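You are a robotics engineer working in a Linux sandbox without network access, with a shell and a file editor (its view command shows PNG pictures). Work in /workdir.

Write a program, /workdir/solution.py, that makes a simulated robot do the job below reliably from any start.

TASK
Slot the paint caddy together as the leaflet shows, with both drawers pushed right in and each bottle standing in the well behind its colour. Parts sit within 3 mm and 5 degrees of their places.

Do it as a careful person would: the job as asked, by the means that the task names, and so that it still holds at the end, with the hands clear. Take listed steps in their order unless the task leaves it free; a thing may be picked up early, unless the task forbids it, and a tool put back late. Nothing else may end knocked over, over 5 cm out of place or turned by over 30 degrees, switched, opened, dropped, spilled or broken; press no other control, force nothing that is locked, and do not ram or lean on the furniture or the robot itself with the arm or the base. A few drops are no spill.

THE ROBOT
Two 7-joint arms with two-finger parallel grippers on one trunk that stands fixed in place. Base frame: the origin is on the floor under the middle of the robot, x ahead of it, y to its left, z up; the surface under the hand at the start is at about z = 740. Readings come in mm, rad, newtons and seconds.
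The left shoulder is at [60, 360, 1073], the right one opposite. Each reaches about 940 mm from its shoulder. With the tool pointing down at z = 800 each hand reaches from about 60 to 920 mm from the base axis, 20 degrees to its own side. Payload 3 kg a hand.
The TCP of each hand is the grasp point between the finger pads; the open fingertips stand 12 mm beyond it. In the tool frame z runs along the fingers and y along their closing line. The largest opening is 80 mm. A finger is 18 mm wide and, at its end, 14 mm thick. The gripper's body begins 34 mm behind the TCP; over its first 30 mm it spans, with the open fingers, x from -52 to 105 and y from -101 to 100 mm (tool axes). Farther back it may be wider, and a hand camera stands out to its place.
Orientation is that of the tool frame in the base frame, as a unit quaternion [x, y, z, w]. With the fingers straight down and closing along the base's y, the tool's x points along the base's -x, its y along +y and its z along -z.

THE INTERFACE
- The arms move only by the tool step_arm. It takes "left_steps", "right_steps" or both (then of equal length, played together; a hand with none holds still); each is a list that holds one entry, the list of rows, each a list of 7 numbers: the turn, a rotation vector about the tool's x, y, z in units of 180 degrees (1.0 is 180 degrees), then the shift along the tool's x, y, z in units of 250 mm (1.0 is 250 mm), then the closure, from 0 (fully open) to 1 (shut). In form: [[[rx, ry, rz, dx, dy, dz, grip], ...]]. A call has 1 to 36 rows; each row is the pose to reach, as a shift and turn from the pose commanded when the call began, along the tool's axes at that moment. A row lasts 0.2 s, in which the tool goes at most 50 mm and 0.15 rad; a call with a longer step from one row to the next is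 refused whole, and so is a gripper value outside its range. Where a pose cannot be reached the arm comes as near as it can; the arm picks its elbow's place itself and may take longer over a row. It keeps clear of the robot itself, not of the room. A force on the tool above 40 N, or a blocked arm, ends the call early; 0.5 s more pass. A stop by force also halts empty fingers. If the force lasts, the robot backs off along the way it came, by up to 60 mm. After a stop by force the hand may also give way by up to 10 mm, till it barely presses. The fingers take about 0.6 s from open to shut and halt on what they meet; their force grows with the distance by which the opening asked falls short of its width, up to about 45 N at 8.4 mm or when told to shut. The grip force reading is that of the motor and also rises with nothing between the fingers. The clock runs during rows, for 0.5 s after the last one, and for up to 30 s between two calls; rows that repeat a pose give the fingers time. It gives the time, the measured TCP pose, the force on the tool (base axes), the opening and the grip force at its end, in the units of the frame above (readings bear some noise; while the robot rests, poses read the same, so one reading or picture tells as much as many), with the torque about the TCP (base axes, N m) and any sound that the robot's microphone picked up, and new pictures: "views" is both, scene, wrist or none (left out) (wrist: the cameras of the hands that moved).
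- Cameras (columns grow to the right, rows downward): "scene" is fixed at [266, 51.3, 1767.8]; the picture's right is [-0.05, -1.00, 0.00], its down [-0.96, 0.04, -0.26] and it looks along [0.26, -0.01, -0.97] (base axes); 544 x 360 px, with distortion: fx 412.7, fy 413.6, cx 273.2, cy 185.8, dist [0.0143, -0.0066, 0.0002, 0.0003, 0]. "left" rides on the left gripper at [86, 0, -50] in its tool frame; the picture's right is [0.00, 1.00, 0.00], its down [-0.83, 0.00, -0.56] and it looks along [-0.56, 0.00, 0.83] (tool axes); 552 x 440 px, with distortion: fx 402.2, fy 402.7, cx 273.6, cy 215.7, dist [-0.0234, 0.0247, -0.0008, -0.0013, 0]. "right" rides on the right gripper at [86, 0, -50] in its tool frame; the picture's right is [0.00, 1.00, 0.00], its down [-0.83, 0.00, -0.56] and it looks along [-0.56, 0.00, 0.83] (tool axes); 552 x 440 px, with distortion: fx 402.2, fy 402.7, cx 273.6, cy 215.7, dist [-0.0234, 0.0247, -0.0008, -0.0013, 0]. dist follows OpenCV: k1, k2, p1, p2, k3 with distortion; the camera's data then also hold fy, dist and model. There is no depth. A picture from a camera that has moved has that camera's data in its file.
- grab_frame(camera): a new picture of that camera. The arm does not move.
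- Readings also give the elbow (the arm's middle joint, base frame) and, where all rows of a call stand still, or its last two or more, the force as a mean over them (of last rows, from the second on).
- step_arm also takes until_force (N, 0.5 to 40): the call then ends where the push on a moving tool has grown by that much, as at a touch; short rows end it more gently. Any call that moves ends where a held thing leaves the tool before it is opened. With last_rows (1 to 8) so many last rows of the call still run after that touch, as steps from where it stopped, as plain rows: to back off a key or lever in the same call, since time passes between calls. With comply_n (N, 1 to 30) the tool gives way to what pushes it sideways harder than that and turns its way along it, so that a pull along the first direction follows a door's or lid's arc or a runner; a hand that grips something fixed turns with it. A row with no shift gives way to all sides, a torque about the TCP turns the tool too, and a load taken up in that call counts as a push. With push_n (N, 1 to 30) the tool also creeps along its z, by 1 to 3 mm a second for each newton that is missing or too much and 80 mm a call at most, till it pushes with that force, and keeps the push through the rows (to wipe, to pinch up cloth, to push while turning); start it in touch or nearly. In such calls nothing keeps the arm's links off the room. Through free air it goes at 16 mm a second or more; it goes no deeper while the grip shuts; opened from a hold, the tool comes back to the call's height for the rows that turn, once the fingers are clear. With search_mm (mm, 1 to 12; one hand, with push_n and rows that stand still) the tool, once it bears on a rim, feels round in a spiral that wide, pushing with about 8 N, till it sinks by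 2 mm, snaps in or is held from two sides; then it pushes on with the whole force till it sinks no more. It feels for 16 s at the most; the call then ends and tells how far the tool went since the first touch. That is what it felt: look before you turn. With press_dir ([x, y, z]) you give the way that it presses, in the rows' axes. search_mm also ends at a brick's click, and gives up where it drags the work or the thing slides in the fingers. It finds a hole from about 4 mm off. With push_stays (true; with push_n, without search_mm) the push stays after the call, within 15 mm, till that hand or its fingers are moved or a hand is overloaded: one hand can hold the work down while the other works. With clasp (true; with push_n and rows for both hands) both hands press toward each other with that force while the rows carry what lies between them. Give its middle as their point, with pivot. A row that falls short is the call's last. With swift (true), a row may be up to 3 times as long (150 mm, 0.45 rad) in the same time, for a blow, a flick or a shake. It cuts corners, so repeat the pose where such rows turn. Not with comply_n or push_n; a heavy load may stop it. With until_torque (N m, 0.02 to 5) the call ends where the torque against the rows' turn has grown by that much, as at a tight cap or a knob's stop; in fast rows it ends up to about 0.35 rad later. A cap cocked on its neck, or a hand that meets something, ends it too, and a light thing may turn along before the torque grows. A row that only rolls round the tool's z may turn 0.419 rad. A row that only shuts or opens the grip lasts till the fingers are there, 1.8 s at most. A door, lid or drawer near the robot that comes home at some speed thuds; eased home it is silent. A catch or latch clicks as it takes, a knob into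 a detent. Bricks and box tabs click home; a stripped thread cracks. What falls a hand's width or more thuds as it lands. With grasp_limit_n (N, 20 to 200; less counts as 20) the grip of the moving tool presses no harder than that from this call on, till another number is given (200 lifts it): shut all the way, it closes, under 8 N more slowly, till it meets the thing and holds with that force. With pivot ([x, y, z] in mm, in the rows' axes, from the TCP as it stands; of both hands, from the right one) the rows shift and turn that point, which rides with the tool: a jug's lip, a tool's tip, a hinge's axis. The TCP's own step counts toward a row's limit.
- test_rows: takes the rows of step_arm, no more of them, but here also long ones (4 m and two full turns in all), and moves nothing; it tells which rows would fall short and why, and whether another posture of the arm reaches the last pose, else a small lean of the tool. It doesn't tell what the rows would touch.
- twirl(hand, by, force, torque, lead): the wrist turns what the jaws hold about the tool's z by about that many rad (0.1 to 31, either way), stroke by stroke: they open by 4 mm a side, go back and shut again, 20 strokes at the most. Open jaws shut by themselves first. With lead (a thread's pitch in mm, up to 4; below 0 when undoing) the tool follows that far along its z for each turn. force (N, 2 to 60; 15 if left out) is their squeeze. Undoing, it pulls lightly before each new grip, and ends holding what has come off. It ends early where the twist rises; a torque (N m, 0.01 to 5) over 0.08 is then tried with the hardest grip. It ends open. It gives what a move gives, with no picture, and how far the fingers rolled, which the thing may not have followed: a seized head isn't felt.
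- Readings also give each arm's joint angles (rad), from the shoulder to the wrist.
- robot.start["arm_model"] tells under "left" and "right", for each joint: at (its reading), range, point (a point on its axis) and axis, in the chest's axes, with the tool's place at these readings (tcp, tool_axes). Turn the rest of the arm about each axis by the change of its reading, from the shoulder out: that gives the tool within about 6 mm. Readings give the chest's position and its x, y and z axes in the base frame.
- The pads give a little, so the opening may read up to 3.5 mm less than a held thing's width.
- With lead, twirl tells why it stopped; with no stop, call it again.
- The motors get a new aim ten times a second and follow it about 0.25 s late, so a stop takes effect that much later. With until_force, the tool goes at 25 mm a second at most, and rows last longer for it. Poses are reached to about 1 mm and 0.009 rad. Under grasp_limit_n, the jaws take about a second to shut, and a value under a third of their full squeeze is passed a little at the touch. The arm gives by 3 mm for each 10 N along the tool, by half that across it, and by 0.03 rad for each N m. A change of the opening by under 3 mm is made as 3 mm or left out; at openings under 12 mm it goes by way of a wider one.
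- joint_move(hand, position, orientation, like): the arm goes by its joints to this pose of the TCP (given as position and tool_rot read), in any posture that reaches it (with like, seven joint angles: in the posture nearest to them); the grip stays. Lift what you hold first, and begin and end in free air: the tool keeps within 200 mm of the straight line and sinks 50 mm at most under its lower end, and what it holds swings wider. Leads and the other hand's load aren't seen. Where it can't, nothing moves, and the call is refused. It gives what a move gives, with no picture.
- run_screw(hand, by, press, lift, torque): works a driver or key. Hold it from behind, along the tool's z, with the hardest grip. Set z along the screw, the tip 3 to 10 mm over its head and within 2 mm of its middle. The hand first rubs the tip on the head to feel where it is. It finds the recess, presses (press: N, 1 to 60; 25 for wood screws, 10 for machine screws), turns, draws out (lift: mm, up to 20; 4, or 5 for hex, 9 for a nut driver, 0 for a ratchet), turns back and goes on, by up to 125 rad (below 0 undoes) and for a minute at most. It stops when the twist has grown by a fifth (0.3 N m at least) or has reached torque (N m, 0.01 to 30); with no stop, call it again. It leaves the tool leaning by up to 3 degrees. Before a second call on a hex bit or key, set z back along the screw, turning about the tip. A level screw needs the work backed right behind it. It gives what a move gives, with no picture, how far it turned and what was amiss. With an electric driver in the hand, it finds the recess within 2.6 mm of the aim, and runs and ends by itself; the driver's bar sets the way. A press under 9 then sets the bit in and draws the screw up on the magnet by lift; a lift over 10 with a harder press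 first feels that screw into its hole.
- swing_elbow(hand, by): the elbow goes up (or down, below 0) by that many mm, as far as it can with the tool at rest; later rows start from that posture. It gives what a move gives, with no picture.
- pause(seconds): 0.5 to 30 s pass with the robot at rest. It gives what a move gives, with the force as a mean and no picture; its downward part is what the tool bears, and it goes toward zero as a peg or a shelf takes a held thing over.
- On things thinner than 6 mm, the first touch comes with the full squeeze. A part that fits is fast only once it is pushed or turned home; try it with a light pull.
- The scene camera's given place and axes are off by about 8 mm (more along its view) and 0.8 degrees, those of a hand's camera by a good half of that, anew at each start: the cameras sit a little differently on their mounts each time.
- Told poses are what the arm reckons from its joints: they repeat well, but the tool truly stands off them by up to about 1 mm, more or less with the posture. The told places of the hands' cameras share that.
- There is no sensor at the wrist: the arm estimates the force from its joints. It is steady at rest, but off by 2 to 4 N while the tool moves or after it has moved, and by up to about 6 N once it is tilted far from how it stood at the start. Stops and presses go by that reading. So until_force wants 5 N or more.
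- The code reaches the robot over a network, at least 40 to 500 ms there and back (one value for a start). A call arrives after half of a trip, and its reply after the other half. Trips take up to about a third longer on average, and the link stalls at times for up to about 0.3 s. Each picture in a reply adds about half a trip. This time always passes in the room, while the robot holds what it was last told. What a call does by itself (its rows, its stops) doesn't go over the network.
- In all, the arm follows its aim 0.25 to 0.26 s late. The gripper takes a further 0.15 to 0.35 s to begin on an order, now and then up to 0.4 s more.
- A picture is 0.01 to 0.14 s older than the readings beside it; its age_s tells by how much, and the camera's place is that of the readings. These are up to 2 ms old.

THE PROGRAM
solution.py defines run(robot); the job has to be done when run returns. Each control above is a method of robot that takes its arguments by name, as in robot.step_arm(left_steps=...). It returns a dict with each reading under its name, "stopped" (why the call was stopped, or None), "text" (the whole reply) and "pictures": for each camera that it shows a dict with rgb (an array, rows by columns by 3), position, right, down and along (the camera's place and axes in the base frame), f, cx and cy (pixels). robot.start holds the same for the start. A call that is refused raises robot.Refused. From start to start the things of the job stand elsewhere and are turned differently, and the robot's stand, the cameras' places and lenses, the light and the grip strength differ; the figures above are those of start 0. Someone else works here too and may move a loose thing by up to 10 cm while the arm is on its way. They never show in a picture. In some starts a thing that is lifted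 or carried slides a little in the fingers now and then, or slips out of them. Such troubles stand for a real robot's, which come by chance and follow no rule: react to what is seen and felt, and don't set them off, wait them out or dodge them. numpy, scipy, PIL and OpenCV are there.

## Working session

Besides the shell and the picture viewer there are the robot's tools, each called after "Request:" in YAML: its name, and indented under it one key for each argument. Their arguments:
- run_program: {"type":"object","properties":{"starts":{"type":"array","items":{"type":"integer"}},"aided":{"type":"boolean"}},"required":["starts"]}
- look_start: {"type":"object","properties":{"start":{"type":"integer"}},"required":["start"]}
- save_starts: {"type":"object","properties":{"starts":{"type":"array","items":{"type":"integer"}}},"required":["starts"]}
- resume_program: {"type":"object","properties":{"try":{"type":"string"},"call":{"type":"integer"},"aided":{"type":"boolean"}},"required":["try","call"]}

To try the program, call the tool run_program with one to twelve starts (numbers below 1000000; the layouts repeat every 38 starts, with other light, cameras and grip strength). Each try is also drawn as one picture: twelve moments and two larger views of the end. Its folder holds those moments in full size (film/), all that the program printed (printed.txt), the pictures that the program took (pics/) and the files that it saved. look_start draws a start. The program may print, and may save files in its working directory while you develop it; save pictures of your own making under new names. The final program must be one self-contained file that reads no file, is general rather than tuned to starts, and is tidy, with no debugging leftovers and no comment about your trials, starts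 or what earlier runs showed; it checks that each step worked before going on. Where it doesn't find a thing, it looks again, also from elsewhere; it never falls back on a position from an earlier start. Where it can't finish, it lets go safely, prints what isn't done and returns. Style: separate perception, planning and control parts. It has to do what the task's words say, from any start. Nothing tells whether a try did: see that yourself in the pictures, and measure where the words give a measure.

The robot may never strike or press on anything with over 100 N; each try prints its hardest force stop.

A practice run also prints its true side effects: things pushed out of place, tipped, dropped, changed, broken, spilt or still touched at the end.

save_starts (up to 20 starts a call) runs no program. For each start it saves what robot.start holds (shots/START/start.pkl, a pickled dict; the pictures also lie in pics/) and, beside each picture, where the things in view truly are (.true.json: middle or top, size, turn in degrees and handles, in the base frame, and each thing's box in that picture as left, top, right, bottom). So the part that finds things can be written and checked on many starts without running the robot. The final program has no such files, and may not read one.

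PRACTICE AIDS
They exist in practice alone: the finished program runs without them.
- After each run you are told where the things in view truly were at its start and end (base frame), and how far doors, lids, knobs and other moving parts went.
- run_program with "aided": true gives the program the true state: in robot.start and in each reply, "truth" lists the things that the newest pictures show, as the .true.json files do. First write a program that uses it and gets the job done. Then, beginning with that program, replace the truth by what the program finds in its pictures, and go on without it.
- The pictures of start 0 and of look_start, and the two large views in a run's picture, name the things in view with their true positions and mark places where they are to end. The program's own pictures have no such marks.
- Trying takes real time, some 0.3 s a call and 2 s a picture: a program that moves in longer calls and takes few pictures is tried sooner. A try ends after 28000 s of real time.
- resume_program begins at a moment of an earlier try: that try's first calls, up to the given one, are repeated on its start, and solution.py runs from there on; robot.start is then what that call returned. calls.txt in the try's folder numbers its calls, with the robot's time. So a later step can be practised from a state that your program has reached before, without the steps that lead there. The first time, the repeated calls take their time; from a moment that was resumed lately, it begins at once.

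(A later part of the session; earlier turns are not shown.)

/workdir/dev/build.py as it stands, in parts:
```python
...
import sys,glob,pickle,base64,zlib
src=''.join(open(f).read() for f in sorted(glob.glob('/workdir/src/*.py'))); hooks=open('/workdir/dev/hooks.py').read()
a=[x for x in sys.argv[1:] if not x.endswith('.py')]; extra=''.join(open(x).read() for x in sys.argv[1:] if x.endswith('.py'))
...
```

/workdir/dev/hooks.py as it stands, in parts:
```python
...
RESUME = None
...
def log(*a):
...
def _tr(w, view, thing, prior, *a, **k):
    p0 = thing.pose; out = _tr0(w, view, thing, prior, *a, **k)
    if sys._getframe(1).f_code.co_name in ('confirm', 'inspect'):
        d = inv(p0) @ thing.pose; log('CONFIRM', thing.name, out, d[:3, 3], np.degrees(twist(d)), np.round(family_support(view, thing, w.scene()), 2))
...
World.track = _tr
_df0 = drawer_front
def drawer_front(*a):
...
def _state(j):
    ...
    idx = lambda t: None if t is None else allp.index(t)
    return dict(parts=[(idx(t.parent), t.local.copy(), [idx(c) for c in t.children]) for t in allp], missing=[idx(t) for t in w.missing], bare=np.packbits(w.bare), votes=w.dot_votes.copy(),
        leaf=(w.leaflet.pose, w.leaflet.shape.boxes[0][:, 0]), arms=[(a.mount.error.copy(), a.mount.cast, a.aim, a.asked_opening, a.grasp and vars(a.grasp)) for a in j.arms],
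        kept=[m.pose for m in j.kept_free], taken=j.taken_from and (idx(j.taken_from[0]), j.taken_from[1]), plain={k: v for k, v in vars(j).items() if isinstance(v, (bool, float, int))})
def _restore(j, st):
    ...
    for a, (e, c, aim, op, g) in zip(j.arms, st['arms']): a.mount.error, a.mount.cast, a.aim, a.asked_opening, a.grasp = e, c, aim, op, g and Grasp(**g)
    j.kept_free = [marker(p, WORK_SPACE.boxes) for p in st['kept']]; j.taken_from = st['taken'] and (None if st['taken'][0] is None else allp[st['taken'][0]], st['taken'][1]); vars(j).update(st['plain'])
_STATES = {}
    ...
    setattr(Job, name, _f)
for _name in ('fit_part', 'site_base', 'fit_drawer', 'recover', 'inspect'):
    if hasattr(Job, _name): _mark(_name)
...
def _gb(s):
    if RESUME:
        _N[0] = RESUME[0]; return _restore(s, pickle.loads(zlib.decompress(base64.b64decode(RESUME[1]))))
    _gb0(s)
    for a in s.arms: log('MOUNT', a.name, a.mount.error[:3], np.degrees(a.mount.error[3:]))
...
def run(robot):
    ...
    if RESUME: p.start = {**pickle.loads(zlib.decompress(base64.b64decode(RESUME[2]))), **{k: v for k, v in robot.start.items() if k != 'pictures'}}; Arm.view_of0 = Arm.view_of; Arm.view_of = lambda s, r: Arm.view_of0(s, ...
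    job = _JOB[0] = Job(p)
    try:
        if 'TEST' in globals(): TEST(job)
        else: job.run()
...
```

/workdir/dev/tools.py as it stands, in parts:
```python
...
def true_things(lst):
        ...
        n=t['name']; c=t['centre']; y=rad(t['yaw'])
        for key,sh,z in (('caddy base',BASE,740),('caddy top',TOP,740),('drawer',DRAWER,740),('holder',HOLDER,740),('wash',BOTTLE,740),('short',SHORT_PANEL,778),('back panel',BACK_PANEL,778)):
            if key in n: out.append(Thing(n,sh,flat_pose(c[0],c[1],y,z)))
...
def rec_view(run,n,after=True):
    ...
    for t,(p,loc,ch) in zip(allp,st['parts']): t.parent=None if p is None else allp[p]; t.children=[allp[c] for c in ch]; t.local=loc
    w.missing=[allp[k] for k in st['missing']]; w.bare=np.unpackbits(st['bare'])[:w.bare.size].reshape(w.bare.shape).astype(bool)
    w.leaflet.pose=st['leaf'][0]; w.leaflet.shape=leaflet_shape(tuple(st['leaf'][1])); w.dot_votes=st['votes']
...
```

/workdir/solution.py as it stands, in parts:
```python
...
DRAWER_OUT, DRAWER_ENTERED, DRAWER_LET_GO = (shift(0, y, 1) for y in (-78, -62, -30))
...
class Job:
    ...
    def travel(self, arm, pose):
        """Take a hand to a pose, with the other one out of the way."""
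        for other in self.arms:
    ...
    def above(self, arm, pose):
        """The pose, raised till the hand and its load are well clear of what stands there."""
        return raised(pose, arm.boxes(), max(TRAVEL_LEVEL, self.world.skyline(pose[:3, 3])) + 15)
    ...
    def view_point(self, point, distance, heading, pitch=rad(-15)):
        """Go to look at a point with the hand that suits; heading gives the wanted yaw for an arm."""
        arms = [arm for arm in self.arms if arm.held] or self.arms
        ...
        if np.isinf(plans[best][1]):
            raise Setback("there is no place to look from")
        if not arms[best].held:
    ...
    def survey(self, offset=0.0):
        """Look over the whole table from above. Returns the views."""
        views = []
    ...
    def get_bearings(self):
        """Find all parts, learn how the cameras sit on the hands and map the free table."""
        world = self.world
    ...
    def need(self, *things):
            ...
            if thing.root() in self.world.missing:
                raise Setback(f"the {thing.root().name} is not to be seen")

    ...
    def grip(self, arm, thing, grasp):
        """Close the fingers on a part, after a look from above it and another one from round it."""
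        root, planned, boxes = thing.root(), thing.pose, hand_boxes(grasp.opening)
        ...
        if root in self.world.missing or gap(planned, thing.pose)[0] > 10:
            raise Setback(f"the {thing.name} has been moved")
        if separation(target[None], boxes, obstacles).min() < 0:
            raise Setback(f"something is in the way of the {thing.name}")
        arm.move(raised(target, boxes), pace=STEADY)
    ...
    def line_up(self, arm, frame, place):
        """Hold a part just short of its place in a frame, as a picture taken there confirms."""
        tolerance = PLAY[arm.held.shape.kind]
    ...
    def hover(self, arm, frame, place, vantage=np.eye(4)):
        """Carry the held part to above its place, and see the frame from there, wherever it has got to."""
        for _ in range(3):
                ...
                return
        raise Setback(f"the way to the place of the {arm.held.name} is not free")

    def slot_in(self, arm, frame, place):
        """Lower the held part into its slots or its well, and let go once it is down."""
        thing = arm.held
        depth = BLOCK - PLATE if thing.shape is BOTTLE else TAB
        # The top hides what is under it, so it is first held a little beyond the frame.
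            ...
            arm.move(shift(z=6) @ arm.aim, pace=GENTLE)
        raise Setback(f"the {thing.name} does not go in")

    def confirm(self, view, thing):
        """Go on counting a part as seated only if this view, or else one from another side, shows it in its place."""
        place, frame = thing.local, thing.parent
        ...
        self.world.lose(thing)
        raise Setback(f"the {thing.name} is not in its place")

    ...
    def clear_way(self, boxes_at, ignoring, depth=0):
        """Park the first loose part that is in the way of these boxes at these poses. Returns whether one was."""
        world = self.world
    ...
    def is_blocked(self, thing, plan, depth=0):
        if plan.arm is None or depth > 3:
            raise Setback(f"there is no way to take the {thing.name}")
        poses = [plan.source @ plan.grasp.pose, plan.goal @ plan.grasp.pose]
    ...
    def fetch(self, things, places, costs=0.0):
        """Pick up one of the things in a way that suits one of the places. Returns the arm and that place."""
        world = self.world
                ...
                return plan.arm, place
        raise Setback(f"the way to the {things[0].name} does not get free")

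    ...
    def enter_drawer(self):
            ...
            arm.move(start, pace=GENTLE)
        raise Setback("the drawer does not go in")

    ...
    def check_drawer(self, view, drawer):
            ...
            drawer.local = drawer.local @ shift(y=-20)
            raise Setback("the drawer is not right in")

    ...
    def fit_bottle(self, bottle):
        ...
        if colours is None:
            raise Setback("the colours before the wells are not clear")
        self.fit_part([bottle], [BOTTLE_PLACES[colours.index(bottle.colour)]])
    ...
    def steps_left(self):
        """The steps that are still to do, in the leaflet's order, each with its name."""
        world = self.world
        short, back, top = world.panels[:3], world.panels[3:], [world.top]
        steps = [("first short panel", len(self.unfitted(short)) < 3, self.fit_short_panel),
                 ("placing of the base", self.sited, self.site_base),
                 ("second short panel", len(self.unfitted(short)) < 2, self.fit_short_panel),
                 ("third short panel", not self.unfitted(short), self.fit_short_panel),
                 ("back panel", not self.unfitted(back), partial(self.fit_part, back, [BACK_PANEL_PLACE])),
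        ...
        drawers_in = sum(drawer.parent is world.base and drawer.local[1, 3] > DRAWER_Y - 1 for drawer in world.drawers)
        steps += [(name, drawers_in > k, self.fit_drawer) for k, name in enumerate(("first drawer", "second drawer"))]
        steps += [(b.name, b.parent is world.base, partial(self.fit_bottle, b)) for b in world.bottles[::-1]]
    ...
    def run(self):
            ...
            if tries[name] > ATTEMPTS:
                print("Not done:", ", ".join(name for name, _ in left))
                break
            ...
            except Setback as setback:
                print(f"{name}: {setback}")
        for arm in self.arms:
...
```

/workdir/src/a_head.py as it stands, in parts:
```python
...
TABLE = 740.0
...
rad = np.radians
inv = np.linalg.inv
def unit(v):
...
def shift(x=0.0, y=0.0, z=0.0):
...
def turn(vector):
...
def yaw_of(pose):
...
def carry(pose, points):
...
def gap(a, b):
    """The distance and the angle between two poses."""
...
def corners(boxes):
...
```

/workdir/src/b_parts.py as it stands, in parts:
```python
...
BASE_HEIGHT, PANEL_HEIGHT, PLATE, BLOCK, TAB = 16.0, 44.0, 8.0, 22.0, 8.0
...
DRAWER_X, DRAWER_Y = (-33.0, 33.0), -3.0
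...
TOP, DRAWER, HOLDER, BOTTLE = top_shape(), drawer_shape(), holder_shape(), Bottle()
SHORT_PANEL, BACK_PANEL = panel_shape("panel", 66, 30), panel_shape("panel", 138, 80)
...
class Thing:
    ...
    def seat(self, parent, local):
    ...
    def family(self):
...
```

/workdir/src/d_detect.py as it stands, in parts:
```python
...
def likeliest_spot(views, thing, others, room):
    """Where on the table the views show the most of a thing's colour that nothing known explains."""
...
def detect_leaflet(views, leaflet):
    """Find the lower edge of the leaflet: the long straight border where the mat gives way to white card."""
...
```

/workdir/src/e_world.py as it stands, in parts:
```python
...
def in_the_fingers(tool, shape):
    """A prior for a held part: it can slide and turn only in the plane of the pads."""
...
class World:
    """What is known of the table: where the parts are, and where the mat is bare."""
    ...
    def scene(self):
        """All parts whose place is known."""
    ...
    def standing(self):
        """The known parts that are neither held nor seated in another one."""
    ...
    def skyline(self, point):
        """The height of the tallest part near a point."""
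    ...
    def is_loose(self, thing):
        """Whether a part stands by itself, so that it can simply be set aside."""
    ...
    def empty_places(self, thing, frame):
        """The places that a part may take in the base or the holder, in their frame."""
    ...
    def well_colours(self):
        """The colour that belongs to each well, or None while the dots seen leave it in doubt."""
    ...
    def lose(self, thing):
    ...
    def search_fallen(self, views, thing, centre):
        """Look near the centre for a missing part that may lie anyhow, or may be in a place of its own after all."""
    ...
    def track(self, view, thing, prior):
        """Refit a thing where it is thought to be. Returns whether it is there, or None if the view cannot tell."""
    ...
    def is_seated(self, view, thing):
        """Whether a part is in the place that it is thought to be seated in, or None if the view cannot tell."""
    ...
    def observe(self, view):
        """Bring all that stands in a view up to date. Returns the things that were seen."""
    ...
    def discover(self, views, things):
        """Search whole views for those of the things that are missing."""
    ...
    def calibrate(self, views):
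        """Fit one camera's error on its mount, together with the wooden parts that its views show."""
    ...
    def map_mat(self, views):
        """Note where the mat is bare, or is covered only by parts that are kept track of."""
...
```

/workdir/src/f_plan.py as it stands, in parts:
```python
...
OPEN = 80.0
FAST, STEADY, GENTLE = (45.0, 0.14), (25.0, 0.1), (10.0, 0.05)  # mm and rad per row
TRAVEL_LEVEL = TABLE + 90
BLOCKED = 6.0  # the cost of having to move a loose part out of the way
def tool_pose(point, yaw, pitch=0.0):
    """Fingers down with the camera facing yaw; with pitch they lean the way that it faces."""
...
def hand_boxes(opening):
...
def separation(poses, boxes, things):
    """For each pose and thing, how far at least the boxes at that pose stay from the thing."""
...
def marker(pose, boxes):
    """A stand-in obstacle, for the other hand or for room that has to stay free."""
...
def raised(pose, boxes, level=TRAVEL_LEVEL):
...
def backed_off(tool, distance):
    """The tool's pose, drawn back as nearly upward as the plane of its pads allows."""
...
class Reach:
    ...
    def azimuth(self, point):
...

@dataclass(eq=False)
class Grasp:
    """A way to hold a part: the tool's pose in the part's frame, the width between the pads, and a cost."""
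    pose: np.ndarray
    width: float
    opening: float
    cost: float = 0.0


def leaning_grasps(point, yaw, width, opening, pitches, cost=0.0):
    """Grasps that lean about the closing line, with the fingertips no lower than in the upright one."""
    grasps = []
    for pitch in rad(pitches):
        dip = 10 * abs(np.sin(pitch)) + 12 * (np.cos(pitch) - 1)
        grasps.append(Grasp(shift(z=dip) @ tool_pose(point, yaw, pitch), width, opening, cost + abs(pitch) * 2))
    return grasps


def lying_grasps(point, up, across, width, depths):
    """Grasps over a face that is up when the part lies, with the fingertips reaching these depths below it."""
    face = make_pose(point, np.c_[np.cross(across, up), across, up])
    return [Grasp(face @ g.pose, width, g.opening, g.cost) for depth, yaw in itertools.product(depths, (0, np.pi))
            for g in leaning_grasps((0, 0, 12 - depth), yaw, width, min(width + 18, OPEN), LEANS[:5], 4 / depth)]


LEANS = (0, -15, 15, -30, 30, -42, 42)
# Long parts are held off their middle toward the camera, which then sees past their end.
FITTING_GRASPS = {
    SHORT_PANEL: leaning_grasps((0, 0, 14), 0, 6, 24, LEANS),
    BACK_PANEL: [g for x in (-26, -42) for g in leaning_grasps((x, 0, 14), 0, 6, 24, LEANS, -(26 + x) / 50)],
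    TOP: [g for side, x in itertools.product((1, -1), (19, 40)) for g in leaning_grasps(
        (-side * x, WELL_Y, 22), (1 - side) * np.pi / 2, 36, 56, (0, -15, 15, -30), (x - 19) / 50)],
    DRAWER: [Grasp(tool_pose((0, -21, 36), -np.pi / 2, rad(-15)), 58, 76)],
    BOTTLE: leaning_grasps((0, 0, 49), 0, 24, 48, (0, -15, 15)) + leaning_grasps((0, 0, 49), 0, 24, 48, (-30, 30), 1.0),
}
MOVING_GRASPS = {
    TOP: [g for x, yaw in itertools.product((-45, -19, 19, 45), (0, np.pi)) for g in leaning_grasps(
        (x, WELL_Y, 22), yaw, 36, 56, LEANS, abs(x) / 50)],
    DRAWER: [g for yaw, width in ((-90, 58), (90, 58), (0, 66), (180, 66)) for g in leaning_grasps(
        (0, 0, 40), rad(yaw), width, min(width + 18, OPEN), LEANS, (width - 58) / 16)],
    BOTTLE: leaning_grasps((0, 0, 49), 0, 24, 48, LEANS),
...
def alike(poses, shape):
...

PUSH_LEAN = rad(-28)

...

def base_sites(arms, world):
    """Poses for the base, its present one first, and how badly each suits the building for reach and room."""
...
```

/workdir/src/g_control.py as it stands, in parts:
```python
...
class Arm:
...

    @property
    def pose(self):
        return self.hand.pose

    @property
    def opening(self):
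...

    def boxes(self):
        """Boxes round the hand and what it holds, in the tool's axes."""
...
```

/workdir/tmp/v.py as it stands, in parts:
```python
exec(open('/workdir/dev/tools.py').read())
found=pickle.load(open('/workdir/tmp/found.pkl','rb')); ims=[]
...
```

View /workdir/tmp/a.png

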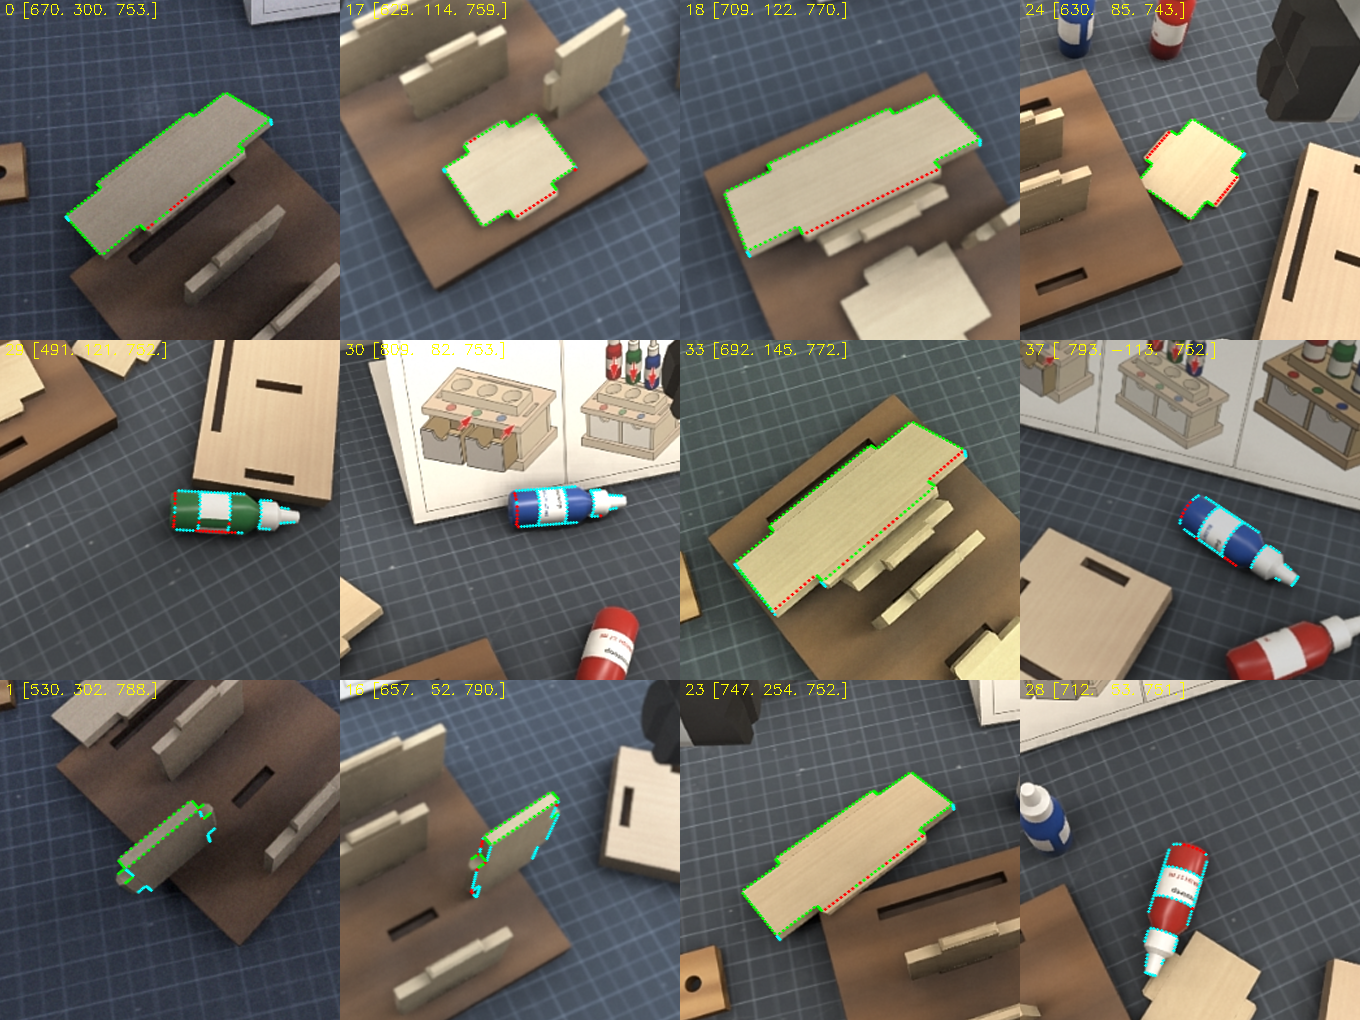

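```bash
cd /workdir && python - <<'E'
def between(path, a, b, new):
    s=open(path).read(); i=s.index(a); j=s.index(b,i) if b else len(s); open(path,'w').write(s[:i]+new+s[j:])
F='src/f_plan.py'
between(F,'@dataclass\nclass Drag','PUSH_LEAN =','''@dataclass
class Drag:
    """How a part that cannot be taken where it lies is pushed along the table with the fingertips."""
    cost: float
    arm: object = None
    opening: float = 0.0
    start: np.ndarray = None
    way: np.ndarray = None


HOOK_GAP = 5.0


def hooks(thing):
    """Ways to set the fingertips behind the faces of a part: the push's direction, the opening and the tool's poses."""
    level_axis = thing.pose[:3, np.abs(thing.pose[2, :3]).argmin()]
    frames = turn(Z * np.arctan2(level_axis[1], level_axis[0])) @ spins(4)
    for points, frame in itertools.product(carry(thing.pose, thing.shape.corners).reshape(-1, 8, 3), frames):
        points = carry(inv(frame), points)
        face = points[points[:, 0].argsort()[:4]]
        levels = [z for z in (TABLE + 1.6, TABLE + BASE_HEIGHT + 1.6, face[:, 2].min() + 2) if z < face[:, 2].mean()]
        for yaws, opening in (((0, 180), np.clip(np.ptp(face[:, 1]) - 40, 0, 70)), ((-90, 90), 0.0)):
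            tips, poses = corners(finger_boxes(opening)[::3]), []
            for z, yaw, lean in itertools.product(levels, rad(yaws), rad((0, -14, 14, -28, 28))):
                tool = tool_pose((0, 0, 0), yaw, lean)
                x = face[:, 0].min() - HOOK_GAP - carry(tool, tips)[:, 0].max()
                poses.append(frame @ shift(x, face[:, 1].mean(), z - carry(tool, tips)[:, 2].min()) @ tool)
            if poses:
                yield frame[:3, 0], opening, np.array(poses)


def plan_drag(arms, world, thing, onward):
    """The push after which the next step is cheapest; onward gives that step's cost as things then stand."""
    before, obstacles, options = thing.pose, world.obstacles(*thing.family()), []
    loose = np.array([world.is_loose(other) for other in obstacles])
    for (direction, opening, starts), arm in itertools.product(hooks(thing), arms):
        costs = hand_costs(arm, world, starts, opening, obstacles) + 2 * np.arccos(np.clip(-starts[:, 2, 2], -1, 1))
        costs[separation(starts, hand_boxes(opening), thing.family()).min(1) < 1.5] = np.inf
        for distance in (20, 35, 55, 75, 100):
            ends = shift(*(distance + HOOK_GAP) * direction) @ starts
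            costs = np.maximum(costs, hand_costs(arm, world, ends, opening, obstacles))
            swept = np.array([shift(*share * distance * direction) @ before for share in np.linspace(0, 1, 5)])
            apart = separation(swept, thing.shape.boxes, obstacles)
            struck = (apart < np.minimum(3, apart[0] - 1.5)).any(0)
            if np.isinf(costs.min()) or (struck & ~loose).any() or world.room(swept[-1, :3, 3]) < min(
                    60 + np.abs(thing.shape.corners[:, :2]).max() / 2, world.room(before[:3, 3]) - 5):
                break
            cost = distance / 100 + costs.min() + BLOCKED * struck.sum()
            options.append(Drag(cost, arm, opening, starts[costs.argmin()], distance * direction))
    best, judged = Drag(np.inf), set()
    for drag in sorted(options, key=lambda option: option.cost):
        if drag.cost < best.cost and tuple(drag.way.round()) not in judged:
            judged.add(tuple(drag.way.round()))
            thing.pose = shift(*drag.way) @ before
            drag.cost += onward()
            best = min(best, drag, key=lambda option: option.cost)
    thing.pose = before
    return best


def rescue_cost(arms, world, thing):
    """The cost of standing a fallen part up; where there is no way yet, a high one that falls with the room round it."""
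    room = np.minimum(separation(thing.pose[None], thing.shape.boxes, world.obstacles(thing)), 80)
    return min(plan_rescue(arms, world, thing).cost, 30 + (80 - room).sum() / 10)


''')
between(F,'def base_sites','def base_sites','''DRAWER_OUT, DRAWER_LET_GO = shift(0, -78, 1), shift(0, -30, 1)


def drawer_way(side, height):
    """From a drawer's place: its poses as it goes in, one corner first, which leaves more room for error."""
    return np.array([shift(side * x, y, height) @ turn(Z * side * rad(yaw)) @ shift(-side * 29, -33)
                     for x, y, yaw in ((26.5, -45, 7), (26.5, -30.5, 7), (30.3, -30.5, 7), (30.5, -29, 0), (29, -24, 0))])


''')
E
cat > src/h_job.py <<'E'


# ======================================================================================
# The job
# ======================================================================================

SURVEY = {"right": ((440, -320, -20), (690, -320, -15), (690, -50, -15)),
          "left": ((440, 240, -20), (690, 240, -15), (440, -30, -20))}  # x, y and pitch of the tool
PLAY = {"panel": 0.8, "top": 0.7, "bottle": 0.9, "drawer": 0.5}  # how well a part must be lined up
ATTEMPTS = 8


class Scout:
    """Moving the hands about the table, and looking with their cameras."""

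    def __init__(self, robot):
        readings = dict(robot.start)
        self.arms = [Arm(robot, name, readings) for name in ("right", "left")]
        self.first_views = [arm.view_of(robot.start) for arm in self.arms]
        self.world = World()
        self.sought = set()  # parts that have been looked for in vain

    def other(self, arm):
        return self.arms[arm is self.arms[0]]

    def go(self, arm, pose):
        obstacles = self.world.obstacles() + [marker(self.other(arm).pose, self.other(arm).boxes())]
        arm.move(*plan_travel(arm.reach, arm.aim, pose, arm.boxes(), obstacles), pace=STEADY if arm.held else FAST)

    def withdraw(self, arm):
        if not arm.at_rest:
            self.go(arm, arm.rest)

    def travel(self, arm, pose):
        """Take a hand to a pose, with the other one out of the way."""
        self.withdraw(self.other(arm))
        self.go(arm, pose)

    def above(self, arm, pose):
        """The pose, raised till the hand and its load are well clear of what stands there."""
        return raised(pose, arm.boxes(), max(TRAVEL_LEVEL, self.world.skyline(pose[:3, 3])) + 15)

    def lift(self, arm):
        arm.move(self.above(arm, arm.aim), pace=STEADY)

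    def look(self, arm, around=True):
        """Take a picture and bring the held part, and all around it, up to date. Returns it and the things seen."""
        view = arm.look()
        if arm.held:
            self.world.track(view, arm.held, in_the_fingers(arm.pose, arm.held.shape))
        return view, self.world.observe(view) if around else []

    def expect(self, arm, thing):
        """Look at a thing; it counts as missing unless it is seen."""
        if thing not in self.look(arm)[1] and not thing.fallen:
            self.world.lose(thing)

    def need(self, *things):
        for thing in things:
            if thing.root() in self.world.missing:
                raise Setback(f"the {thing.root().name} is not to be seen")

    def view_point(self, point, distance, heading, pitch=rad(-15)):
        """Go to look at a point with the hand that suits; heading gives the wanted yaw for an arm."""
        arms = [arm for arm in self.arms if arm.held] or self.arms
        plans = [plan_view(arm, self.world, point, distance, heading(arm), pitch) for arm in arms]
        best = np.argmin([cost + 0.5 * arm.at_rest for arm, (_, cost) in zip(arms, plans)])
        if np.isinf(plans[best][1]):
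            raise Setback("there is no place to look from")
        if not arms[best].held:
            arms[best].set_opening(OPEN)
        self.travel(arms[best], plans[best][0])
        return self.look(arms[best])

    def survey(self, offset=0.0):
        """Look over the whole table from above. Returns the views."""
        views = []
        for arm in self.arms:
            arm.set_opening(OPEN)
            for x, y, pitch in SURVEY[arm.name]:
                self.travel(arm, tool_pose((x, y + offset, TABLE + 325), 0.0, rad(pitch)))
                views.append(arm.look())
        return views

    def get_bearings(self):
        """Find all parts, learn how the cameras sit on the hands and map the free table."""
        world = self.world
        views = self.survey() + self.first_views
        detect_leaflet(views, world.leaflet)
        world.discover(views, [thing for thing in world.missing if thing.shape is not BOTTLE])
        for arm in self.arms[::-1]:
            own = [view for view in views if view.mount is arm.mount]
            wooden = [thing.pose[:3, 3] for thing in world.standing()] or [np.array([600, 0, TABLE])]
            point = min(wooden, key=lambda p: np.linalg.norm(p[:2] - (560, 100 * arm.reach.side)))
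            for yaw, pitch in ((80, -10), (0, -25), (-40, 10), (-100, -10)):
                heading = arm.reach.azimuth(point) + arm.reach.side * rad(yaw)
                pose, cost = plan_view(arm, world, point, 300, heading, rad(pitch))
                if np.isfinite(cost):
                    self.travel(arm, pose)
                    own.append(arm.look())
                    views.append(own[-1])
            world.calibrate(own)
        world.discover(views[::-1], list(world.missing))
        world.map_mat(views)

    def look_round(self, thing, point):
        """Search the table round a point from three sides, for a missing part and for what it has knocked."""
        world, point, views = self.world, np.r_[point[:2], TABLE], []
        for yaw in rad((0, 70, -70)):
            views.append(self.view_point(point, 330, lambda arm: arm.reach.azimuth(point) + yaw)[0])
            world.discover(views[-1:], [thing])
        if thing not in world.missing and False in [world.track(view, thing, NUDGED) for view in views]:
            world.lose(thing)
        for first_round in (True, False):
            for other in world.missing[::-1]:
                if other is thing or np.linalg.norm(other.pose[:2, 3] - point[:2]) < 150:
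                    world.search_fallen(views, other, point)
            for panel in list(world.holder.children) if first_round else []:
                verdicts = [world.is_seated(view, panel) for view in views]
                if verdicts.count(False) > verdicts.count(True):
                    world.lose(panel)

    def find_missing(self):
        """Look for what is not where it was: first round there, then all over the table."""
        world, searched = self.world, set(self.sought)
        while nearby := [thing for thing in world.missing if thing not in searched and thing.pose[:2, 3].any()]:
            searched.add(nearby[0])
            self.look_round(nearby[0], nearby[0].pose[:3, 3])
        for offset in (50, -50):
            if set(world.missing) - self.sought and not any(arm.held for arm in self.arms):
                views, wanted = self.survey(offset), list(world.missing)
                for view in views:
                    world.observe(view)
                world.discover(views, list(world.missing))
                for thing in wanted:
                    found = thing not in world.missing
                    self.look_round(thing, thing.pose[:3, 3] if found else likeliest_spot(views, thing, world.scene(), world.room))
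        self.sought = set(world.missing)


class Handler(Scout):
    """Taking parts, moving them and putting them down."""

    def __init__(self, robot):
        super().__init__(robot)
        self.taken_from = None
        self.pushes = Counter()

    def grip(self, arm, thing, grasp):
        """Close the fingers on a part, after a look from above it and another one from round it."""
        world, root, planned, boxes = self.world, thing.root(), thing.pose, hand_boxes(grasp.opening)
        arm.set_opening(grasp.opening)
        self.travel(arm, self.above(arm, backed_off(planned @ grasp.pose, 30)))
        self.expect(arm, root)
        target = thing.pose @ grasp.pose
        if root in world.missing or gap(planned, thing.pose)[0] > 10:
            raise Setback(f"the {thing.name} has been moved")
        if separation(target[None], boxes, world.obstacles(thing)).min() < -1:
            raise Setback(f"something is in the way of the {thing.name}")
        near = backed_off(target, 30)
        arm.move(raised(near, boxes), pace=STEADY)
        if arm.feel(near, target, force=12):
            self.look(arm)
            if root in world.missing or gap(target, thing.pose @ grasp.pose)[0] > 5:
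                raise Setback(f"the {thing.name} has been moved")
            if arm.close_on(grasp):
                return
        world.lose(root if root is world.base else thing)
        raise Setback(f"the fingers did not get hold of the {thing.name}")

    def pick(self, thing, plan):
        """Take a part up, and pass it to the other hand if that is the plan. Returns the last leg of the plan."""
        thing.pose = plan.source
        self.grip(plan.arm, thing, plan.grasp)
        self.taken_from = thing.pose
        plan.arm.take(thing, plan.grasp)
        plan.arm.move(backed_off(plan.arm.aim, 12), pace=GENTLE)
        self.lift(plan.arm)
        if plan.onward:
            self.hand_over(plan)
        return plan.legs()[-1]

    def hand_over(self, plan):
        giver, taker, grasp, thing = plan.arm, plan.onward.arm, plan.onward.grasp, plan.arm.held
        self.travel(giver, plan.goal @ plan.grasp.pose)
        self.look(giver, around=False)
        pose = thing.pose @ inv(plan.goal) @ plan.onward.source
        taker.set_opening(grasp.opening)
        self.go(taker, pose @ grasp.pose @ shift(z=-STAND_OFF))
        taker.move(pose @ grasp.pose @ shift(z=-45), pace=STEADY)
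        taken = taker.feel(pose @ grasp.pose, force=10) and taker.close_on(grasp)
        if taken:
            thing.pose = pose
            taker.take(thing, grasp)
        freed = giver if taken else taker
        freed.set_opening((plan.grasp if taken else grasp).opening)
        freed.move(freed.aim @ shift(z=-STAND_OFF), pace=STEADY)
        self.withdraw(freed)
        if not taken:
            raise Setback(f"the other hand did not get hold of the {thing.name}")
        self.look(taker, around=False)

    def hover(self, arm, frame, place, vantage=np.eye(4)):
        """Carry the held part to above its place, and see the frame from there, wherever it has got to."""
        for _ in range(3):
            planned = frame.pose
            self.travel(arm, self.above(arm, arm.tool_for(frame.pose @ vantage @ place)))
            self.expect(arm, frame)
            if frame in self.world.missing:
                self.find_missing()
                self.need(frame)
                continue
            target = arm.tool_for(frame.pose @ place)
            if hand_costs(arm, self.world, target[None], arm.grasp.opening, self.world.obstacles())[0] >= BLOCKED + 4:
                break
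            if gap(planned, frame.pose)[0] < 10:
                return
        raise Setback(f"the way to the place of the {arm.held.name} is not free")

    def line_up(self, arm, frame, place):
        """Hold a part just short of its place in a frame, as a picture taken there confirms."""
        tolerance = PLAY[arm.held.shape.kind]
        for _ in range(4):
            target = frame.pose @ place
            arm.move(arm.tool_for(target), pace=GENTLE)
            arm.settle(target, tolerance)
            self.look(arm, around=arm.held.shape is not TOP)
            self.need(frame)
            if misfit(arm.held, frame.pose @ place) < tolerance + 0.3:
                return
        arm.settle(frame.pose @ place, tolerance)

    def slot_in(self, arm, frame, goal):
        """Lower the held part into its slots or its well, and let go once it is down."""
        thing, place = arm.held, inv(frame.pose) @ goal
        depth = BLOCK - PLATE if thing.shape is BOTTLE else TAB
        ahead = unit((place @ inv(thing.local))[:3, 0] * (1, 1, 0))
        for error in (0, 0, 1.2, -1.2):
            # The top hides what is under it, so the frame is looked at with the top drawn back.
            self.hover(arm, frame, place, vantage=shift(*-55 * ahead * (thing.shape is TOP)))
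            self.line_up(arm, frame, shift(*error * ahead + (depth + 5) * Z) @ place)
            level = (frame.pose @ place)[2, 3]
            arm.feel(shift(z=level - thing.pose[2, 3] - 0.5) @ arm.aim)
            if thing.pose[2, 3] - level < depth / 2:
                arm.let_go()
                thing.seat(frame, place)
                self.lift(arm)
                return self.confirm(self.look(arm)[0], thing)
            arm.move(shift(z=6) @ arm.aim, pace=GENTLE)
        raise Setback(f"the {thing.name} does not go in")

    def confirm(self, view, thing):
        """Go on counting a part as seated only if this view, or else one from another side, shows it in its place."""
        sides = iter(yaw_of(thing.parent.pose) + rad((90, 50, 130)))
        while not self.world.is_seated(view, thing):
            if (side := next(sides, None)) is None:
                self.world.lose(thing)
                raise Setback(f"the {thing.name} is not in its place")
            view, _ = self.view_point(thing.pose[:3, 3], 230, lambda _: side)

    def set_down(self, arm, goal):
        """Lower the held part till it rests, and let go of it."""
        thing = arm.held
        self.travel(arm, self.above(arm, arm.tool_for(goal)))
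        self.look(arm)
        arm.move(arm.tool_for(shift(z=15) @ goal), pace=GENTLE)
        arm.feel(arm.tool_for(shift(z=-2) @ goal))
        arm.let_go()
        self.lift(arm)
        if thing.shape.kind == "panel" or not thing.upright:
            self.world.lose(thing)
        else:
            self.expect(arm, thing)

    def put_down(self, arm, goal):
        """Leave the held part at one of its resting places."""
        if arm.held.shape.kind == "panel":
            self.slot_in(arm, self.world.holder, goal)
        else:
            self.set_down(arm, goal)

    def put_away(self, arm):
        """Get rid of the held part: to a resting place, or else back to where it came from."""
        places = resting_places(self.arms, self.world, arm.held)
        goal, cost = best_goal(arm, self.world, arm.held, arm.grasp, *places)
        if cost < BLOCKED + 2:
            self.put_down(arm, goal)
        else:
            self.set_down(arm, self.taken_from)

    def clear_way(self, boxes_at, ignoring, depth=0):
        """Park the first loose part that is in the way of these boxes at these poses. Returns whether one was."""
        world = self.world
        in_way = [t for boxes, poses in boxes_at for t in blockers(world, np.array(poses), boxes, world.obstacles(*ignoring))]
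        in_way = [thing for thing in in_way if world.is_loose(thing)]
        if in_way:
            keep_out = [marker(pose, boxes) for boxes, poses in boxes_at for pose in poses]
            self.park(in_way[0], plan_parking(self.arms, world, in_way[0], keep_out), depth + 1)
        return bool(in_way)

    def is_blocked(self, thing, plan, depth=0):
        if plan.arm is None or depth > 3:
            raise Setback(f"there is no way to take the {thing.name}")
        hands = [(hand_boxes(leg.grasp.opening), [leg.source @ leg.grasp.pose, leg.goal @ leg.grasp.pose]) for leg in plan.legs()]
        return self.clear_way(hands, [thing], depth)

    def park(self, thing, plan, depth=0):
        """Carry out a plan that ends at a resting place, or else do the first thing that clears its way."""
        if not self.is_blocked(thing, plan, depth):
            last = self.pick(thing, plan)
            self.put_down(last.arm, last.goal)

    def push(self, things, onward):
        """Push one of the things to where the next step gets cheapest. Returns whether there was a way."""
        world = self.world
        plans = [(plan_drag(self.arms, world, thing, partial(onward, thing)), thing) for thing in things if self.pushes[thing] < 8]
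        drag, thing = min(plans, key=lambda plan: plan[0].cost, default=(Drag(np.inf), None))
        if drag.arm is None:
            return False
        arm, planned = drag.arm, thing.pose
        shifts = [shift(*drag.way * share) for share in (0, 0.3, 0.65, 1)]
        if self.clear_way([(hand_boxes(drag.opening), shifts @ drag.start), (thing.shape.boxes, shifts[1:] @ planned)], thing.family()):
            return True
        self.pushes[thing] += 1
        arm.set_opening(drag.opening)
        self.travel(arm, self.above(arm, drag.start))
        self.expect(arm, thing)
        if thing in world.missing or gap(planned, thing.pose)[0] > 10:
            raise Setback(f"the {thing.name} has been moved")
        start, direction = shift(*(thing.pose - planned)[:2, 3]) @ drag.start, unit(drag.way)
        if arm.feel(start, force=10):
            arm.feel(shift(*drag.way + HOOK_GAP * direction) @ start, force=20)
            thing.pose = shift(*max((arm.pose - start)[:3, 3] @ direction - HOOK_GAP, 0) * direction) @ thing.pose
            arm.move(shift(*-4 * direction) @ arm.aim, pace=GENTLE)
        self.lift(arm)
        if thing.fallen:
            world.lose(thing)
        else:
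            self.expect(arm, thing)
        return True

    def slide(self, handle, plan, room=()):
        """Slide what a panel stands in by that panel, or else park a part that is in the way. Returns whether it slid."""
        carrier, arm = handle.parent, plan.arm
        hands = plan.path @ handle.local @ plan.grasp.pose
        swept = [(carrier.shape.boxes + [[-4], [4]], plan.path[2:]), (hand_boxes(plan.grasp.opening), hands), *room]
        if self.clear_way(swept, carrier.family()):
            return False
        self.grip(arm, handle, plan.grasp)
        hold, grip = inv(plan.path[0]) @ shift(z=0.7) @ arm.aim, inv(carrier.pose) @ arm.pose
        arm.follow([pose for leg in zip(plan.path, plan.path[1:]) for pose in arm.reach.line(*(leg @ hold), (15, 0.1))])
        carrier.pose = arm.pose @ inv(grip)
        arm.set_opening(plan.grasp.opening)
        self.lift(arm)
        self.expect(arm, carrier)
        return True

    def take_stock(self):
        """Find what is missing, and stand up what has fallen as far as that can be done now."""
        world = self.world
        for _ in range(12):
            self.find_missing()
            fallen = [thing for thing in world.standing() if thing.fallen]
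            plans = [(plan_rescue(self.arms, world, thing), thing) for thing in fallen]
            plan, thing = min(plans, key=lambda pair: pair[0].cost, default=(Transfer(np.inf), None))
            if plan.arm is not None:
                self.park(thing, plan)
            elif not self.push(fallen, partial(rescue_cost, self.arms, world)):
                return

    def fetch(self, things, places, costs=0.0):
        """Pick up one of the things in a way that suits one of the places in the base. Returns the arm and that goal."""
        world = self.world

        def direct(thing):
            goals = world.base.pose @ np.array(places)
            return plan_transfers(self.arms, world, thing, [thing.pose], goals, FITTING_GRASPS[thing.shape], costs)[0]

        def by_stages(thing):
            if not world.is_loose(thing):
                return Transfer(np.inf)
            return plan_parking(self.arms, world, thing, goals=world.base.pose @ np.array(places))

        for _ in range(10):
            self.take_stock()
            self.need(world.base)
            ready = [thing for thing in things if thing in world.scene() and not thing.fallen and thing.parent is not world.base]
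            if not ready:
                raise Setback(f"no {things[0].name} is ready to be taken")
            thing, plan = min(((thing, direct(thing)) for thing in ready), key=lambda pair: pair[1].cost)
            staged = by_stages(thing) if plan.cost > 5 else Transfer(np.inf)
            if staged.cost + 2 < plan.cost:
                self.park(thing, staged)
            elif plan.arm is None:
                movable = [thing, world.base] if world.is_loose(thing) else [world.base]
                if not self.push(movable, lambda _: min(direct(thing).cost, by_stages(thing).cost + 4)):
                    raise Setback(f"the {thing.name} is out of reach")
            elif not self.is_blocked(thing, plan):
                place = inv(world.base.pose) @ plan.goal
                return self.pick(thing, plan).arm, place
        raise Setback(f"the way to the {things[0].name} does not get free")

    def recover(self):
        """After a setback: put away what is still held, open the hands and raise them."""
        self.sought = set()
        for arm in sorted(self.arms, key=lambda arm: arm.held is not None):
            if arm.held and not arm.has_hold():
                self.world.lose(arm.held)
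            if arm.held:
                self.lift(arm)
                self.put_away(arm)
            elif arm.asked_opening == 0:
                arm.set_opening(arm.opening + 16)
            if lowest(arm.aim, arm.boxes()) < TRAVEL_LEVEL:
                arm.move(backed_off(arm.aim, 30), pace=GENTLE)
            self.lift(arm)


class Job(Handler):
    """The leaflet's steps, each with its checks."""

    def __init__(self, robot):
        super().__init__(robot)
        self.once_done = set()

    def bring_holder_near(self):
        """Slide the holder a little, if one of its panels is hard to reach where it stands."""
        world, holder = self.world, self.world.holder
        for _ in range(6):
            self.take_stock()
            self.need(holder)
            sites, costs = holder_sites(self.arms, world)
            plans = [(plan_slide(self.arms, world, panel, sites, costs), panel) for panel in holder.children]
            plan, handle = min(plans, key=lambda pair: pair[0].cost)
            if plan.arm is None or self.slide(handle, plan):
                return

    def site_base(self):
        """Slide the base, by a panel that stands in it, to where both hands can work on it from the front."""
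        world, base = self.world, self.world.base
        for _ in range(10):
            self.take_stock()
            self.need(base)
            plan = plan_slide(self.arms, world, base.children[0], *base_sites(self.arms, world))
            world.site = base.pose if plan.arm is None else plan.path[-1]
            if plan.arm is None or self.slide(base.children[0], plan, room=[(WORK_SPACE, [world.site])]):
                return

    def make_room(self):
        """Set aside the parts that the growing caddy would hem in."""
        for thing in self.world.standing():
            if self.world.is_loose(thing) and thing not in self.world.missing and is_hemmed_in(self.arms, self.world, thing):
                plan = plan_parking(self.arms, self.world, thing)
                if plan.arm is not None:
                    self.park(thing, plan)

    def fit_part(self, things):
        base = self.world.base
        places = self.world.empty_places(things[0], base)
        arm, place = self.fetch(things, places, [abs(place[0, 3]) / 130 for place in places])
        self.slot_in(arm, base, base.pose @ place)

    def enter_drawer(self):
        """Carry a drawer to an empty opening and slide it in as far as the fingers can go with it. Returns it."""
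        world, base = self.world, self.world.base
        arm, place = self.fetch(world.drawers, [place @ DRAWER_OUT for place in world.empty_places(world.drawers[0], base)])
        drawer, place = arm.held, place @ inv(DRAWER_OUT)
        for side, height in ((1, 1), (-1, 1), (1, 0.3), (-1, 1.7)):
            first, *way = place @ drawer_way(side, height)
            self.hover(arm, base, place @ DRAWER_OUT, vantage=shift(0, 25, 110))
            arm.move(*(arm.tool_for(base.pose @ shift(0, -8, z) @ first) for z in (110, 0)), pace=STEADY)
            self.line_up(arm, base, first)
            before, hold = base.pose, inv(base.pose @ first) @ arm.aim
            # A drawer that catches does not stop the hand: it shoves the caddy along.
            went = arm.feel(*(before @ np.array(way) @ hold)) and base in self.look(arm)[1]
            if went and (inv(before) @ base.pose)[1, 3] < 3 and arm.feel(before @ place @ DRAWER_LET_GO @ hold):
                arm.let_go()
                drawer.seat(base, place @ DRAWER_LET_GO @ shift(z=-1))
                arm.move(before @ shift(y=-8) @ inv(before) @ arm.aim, pace=GENTLE)
                self.lift(arm)
                return drawer
            arm.move(before @ place @ shift(0, -86, height) @ hold, pace=GENTLE)
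        raise Setback("the drawer does not go in")

    def push_home(self, drawer):
        """Push a drawer right in with the shut fingers."""
        base, x = self.world.base, drawer.local[0, 3]
        stroke = np.array([pushing_pose(x, DRAWER_Y - 33 + y) for y in (-42, 3)])
        self.need(base)
        if self.clear_way([(hand_boxes(0), base.pose @ stroke)], base.family()):
            raise Setback("the way to the drawer had to be cleared")
        arm = min(self.arms, key=lambda a: a.reach.strain(base.pose @ stroke).max() + 2 * a.at_rest)
        arm.set_opening(0)
        self.travel(arm, raised(base.pose @ stroke[0], arm.boxes(), TRAVEL_LEVEL + 50))
        self.look(arm)
        self.need(base)
        start, end = base.pose @ stroke
        arm.move(raised(start, arm.boxes()), pace=STEADY)
        if arm.feel(start, force=12):
            arm.feel(end, force=12)
            arm.move(start, pace=GENTLE)
        self.lift(arm)
        drawer.local = shift(x, DRAWER_Y, BASE_HEIGHT)

    def view_front(self):
        base = self.world.base
        view, seen = self.view_point(carry(base.pose, (0, -30, 45)), 230, lambda _: yaw_of(base.pose) + np.pi / 2, rad(5))
        if base not in seen:
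            self.world.lose(base)
            self.need(base)
        return view

    def check_drawer(self, view, drawer):
        front = drawer_front(view, self.world.base, drawer.local[0, 3])
        if front is None or front < DRAWER_Y - 33 - 2.7:
            drawer.local = drawer.local @ shift(y=-20)
            raise Setback("the drawer is not right in")

    def fit_drawer(self):
        entered = [d for d in self.world.drawers if d.parent is self.world.base and d.local[1, 3] < DRAWER_Y - 1]
        drawer = entered[0] if entered else self.enter_drawer()
        self.push_home(drawer)
        self.check_drawer(self.view_front(), drawer)

    def fit_bottle(self, bottle):
        for _ in range(3):
            if self.world.well_colours() is None:
                self.view_front()
        if self.world.well_colours() is None:
            raise Setback("the colours before the wells are not clear")
        self.fit_part([bottle])

    def inspect(self):
        """Look the caddy over once more; what is not in its place becomes a step to do again."""
        view = self.view_front()
        for drawer in self.world.drawers:
            self.check_drawer(view, drawer)
        for bottle in self.world.bottles:
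            self.confirm(view, bottle)

    def steps_left(self):
        """The steps that are still to do, in the leaflet's order, each with its name."""
        world = self.world
        fitted = Counter(t.shape for t in world.base.children if t.shape is not DRAWER or t.local[1, 3] > DRAWER_Y - 1)
        sited = fitted[TOP] or world.site is not None and misfit(world.base, world.site) < 25
        short_panel = partial(self.fit_part, world.short_panels)
        steps = [("survey of the table", None, self.get_bearings),
                 ("placing of the holder", None, self.bring_holder_near),
                 ("first short panel", fitted[SHORT_PANEL] > 0, short_panel),
                 ("placing of the base", sited, self.site_base),
                 ("clearing round the base", None, self.make_room),
                 ("second short panel", fitted[SHORT_PANEL] > 1, short_panel),
                 ("third short panel", fitted[SHORT_PANEL] > 2, short_panel),
                 ("back panel", fitted[BACK_PANEL], partial(self.fit_part, [world.back_panel])),
                 ("top", fitted[TOP], partial(self.fit_part, [world.top])),
                 ("first drawer", fitted[DRAWER] > 0, self.fit_drawer),
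                 ("second drawer", fitted[DRAWER] > 1, self.fit_drawer),
                 *((b.name, b.parent is world.base, partial(self.fit_bottle, b)) for b in world.bottles[::-1]),
                 ("last check", None, self.inspect)]
        return [(name, step) for name, done, step in steps if not (name in self.once_done if done is None else done)]

    def attempt(self, name, step):
        """Try a step. Returns whether it went through."""
        try:
            step()
        except Setback as setback:
            print(f"{name}: {setback}")
            return False
        return True

    def wind_up(self):
        """Leave nothing in the hands, and take them clear of the table."""
        self.attempt("putting away", self.recover)
        for arm in self.arms:
            if arm.held:
                self.attempt("letting go", partial(self.set_down, arm, self.taken_from))
            self.attempt("withdrawing", partial(self.withdraw, arm))

    def run(self):
        tries, in_order = Counter(), True
        while (left := self.steps_left()) and tries[left[0][0]] < ATTEMPTS:
            name, step = left[0]
            tries[name] += 1
            in_order = in_order or self.attempt(name, self.recover) and self.attempt(name, self.take_stock)
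            if in_order and name == self.steps_left()[0][0]:
                in_order = self.attempt(name, step)
                self.once_done |= {name} if in_order else set()
        self.wind_up()
        print("Not done: " + ", ".join(name for name, _ in left) if left else "The caddy is put together.")


def run(robot):
    Job(robot).run()
E
python - <<'E'
def sub(path, old, new):
    s=open(path).read(); assert s.count(old)==1, (path, s.count(old), old[:60]); open(path,'w').write(s.replace(old,new))
H='/workdir/src/h_job.py'
# slot_in takes the place in the frame's own axes
sub(H,'''    def slot_in(self, arm, frame, goal):''','''    def slot_in(self, arm, frame, place):''')
sub(H,'thing, place = arm.held, inv(frame.pose) @ goal\n','thing = arm.held\n')
sub(H,'self.slot_in(arm, base, base.pose @ place)','self.slot_in(arm, base, place)')
sub(H,'''        if arm.held.shape.kind == "panel":
            self.slot_in(arm, self.world.holder, goal)
''','''        thing, holder = arm.held, self.world.holder
        if thing.shape.kind == "panel":
            places = alike(self.world.empty_places(thing, holder), thing.shape).reshape(-1, 4, 4)
            self.slot_in(arm, holder, min(places, key=lambda place: np.dot(gap(holder.pose @ place, goal), (1, 100))))
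''')
sub(H,'Returns the arm and that goal.','Returns the arm and that place.')
G='/workdir/src/g_control.py'
sub(G,'''    def boxes(self):''','''    @property
    def at_rest(self):
        return gap(self.pose, self.rest)[0] < 10

    def boxes(self):''')
K='/workdir/dev/hooks.py'
sub(K,"parts=[(idx(t.parent), t.local.copy(), [idx(c) for c in t.children]) for t in allp],","parts=[(idx(t.parent), t.local.copy(), [idx(c) for c in t.children]) for t in allp], fallen=[t.fallen for t in allp],")
sub(K,"kept=[m.pose for m in j.kept_free], taken=j.taken_from and (idx(j.taken_from[0]), j.taken_from[1]), plain={k: v for k, v in vars(j).items() if isinstance(v, (bool, float, int))})","site=w.site, taken=j.taken_from, once=set(j.once_done))")
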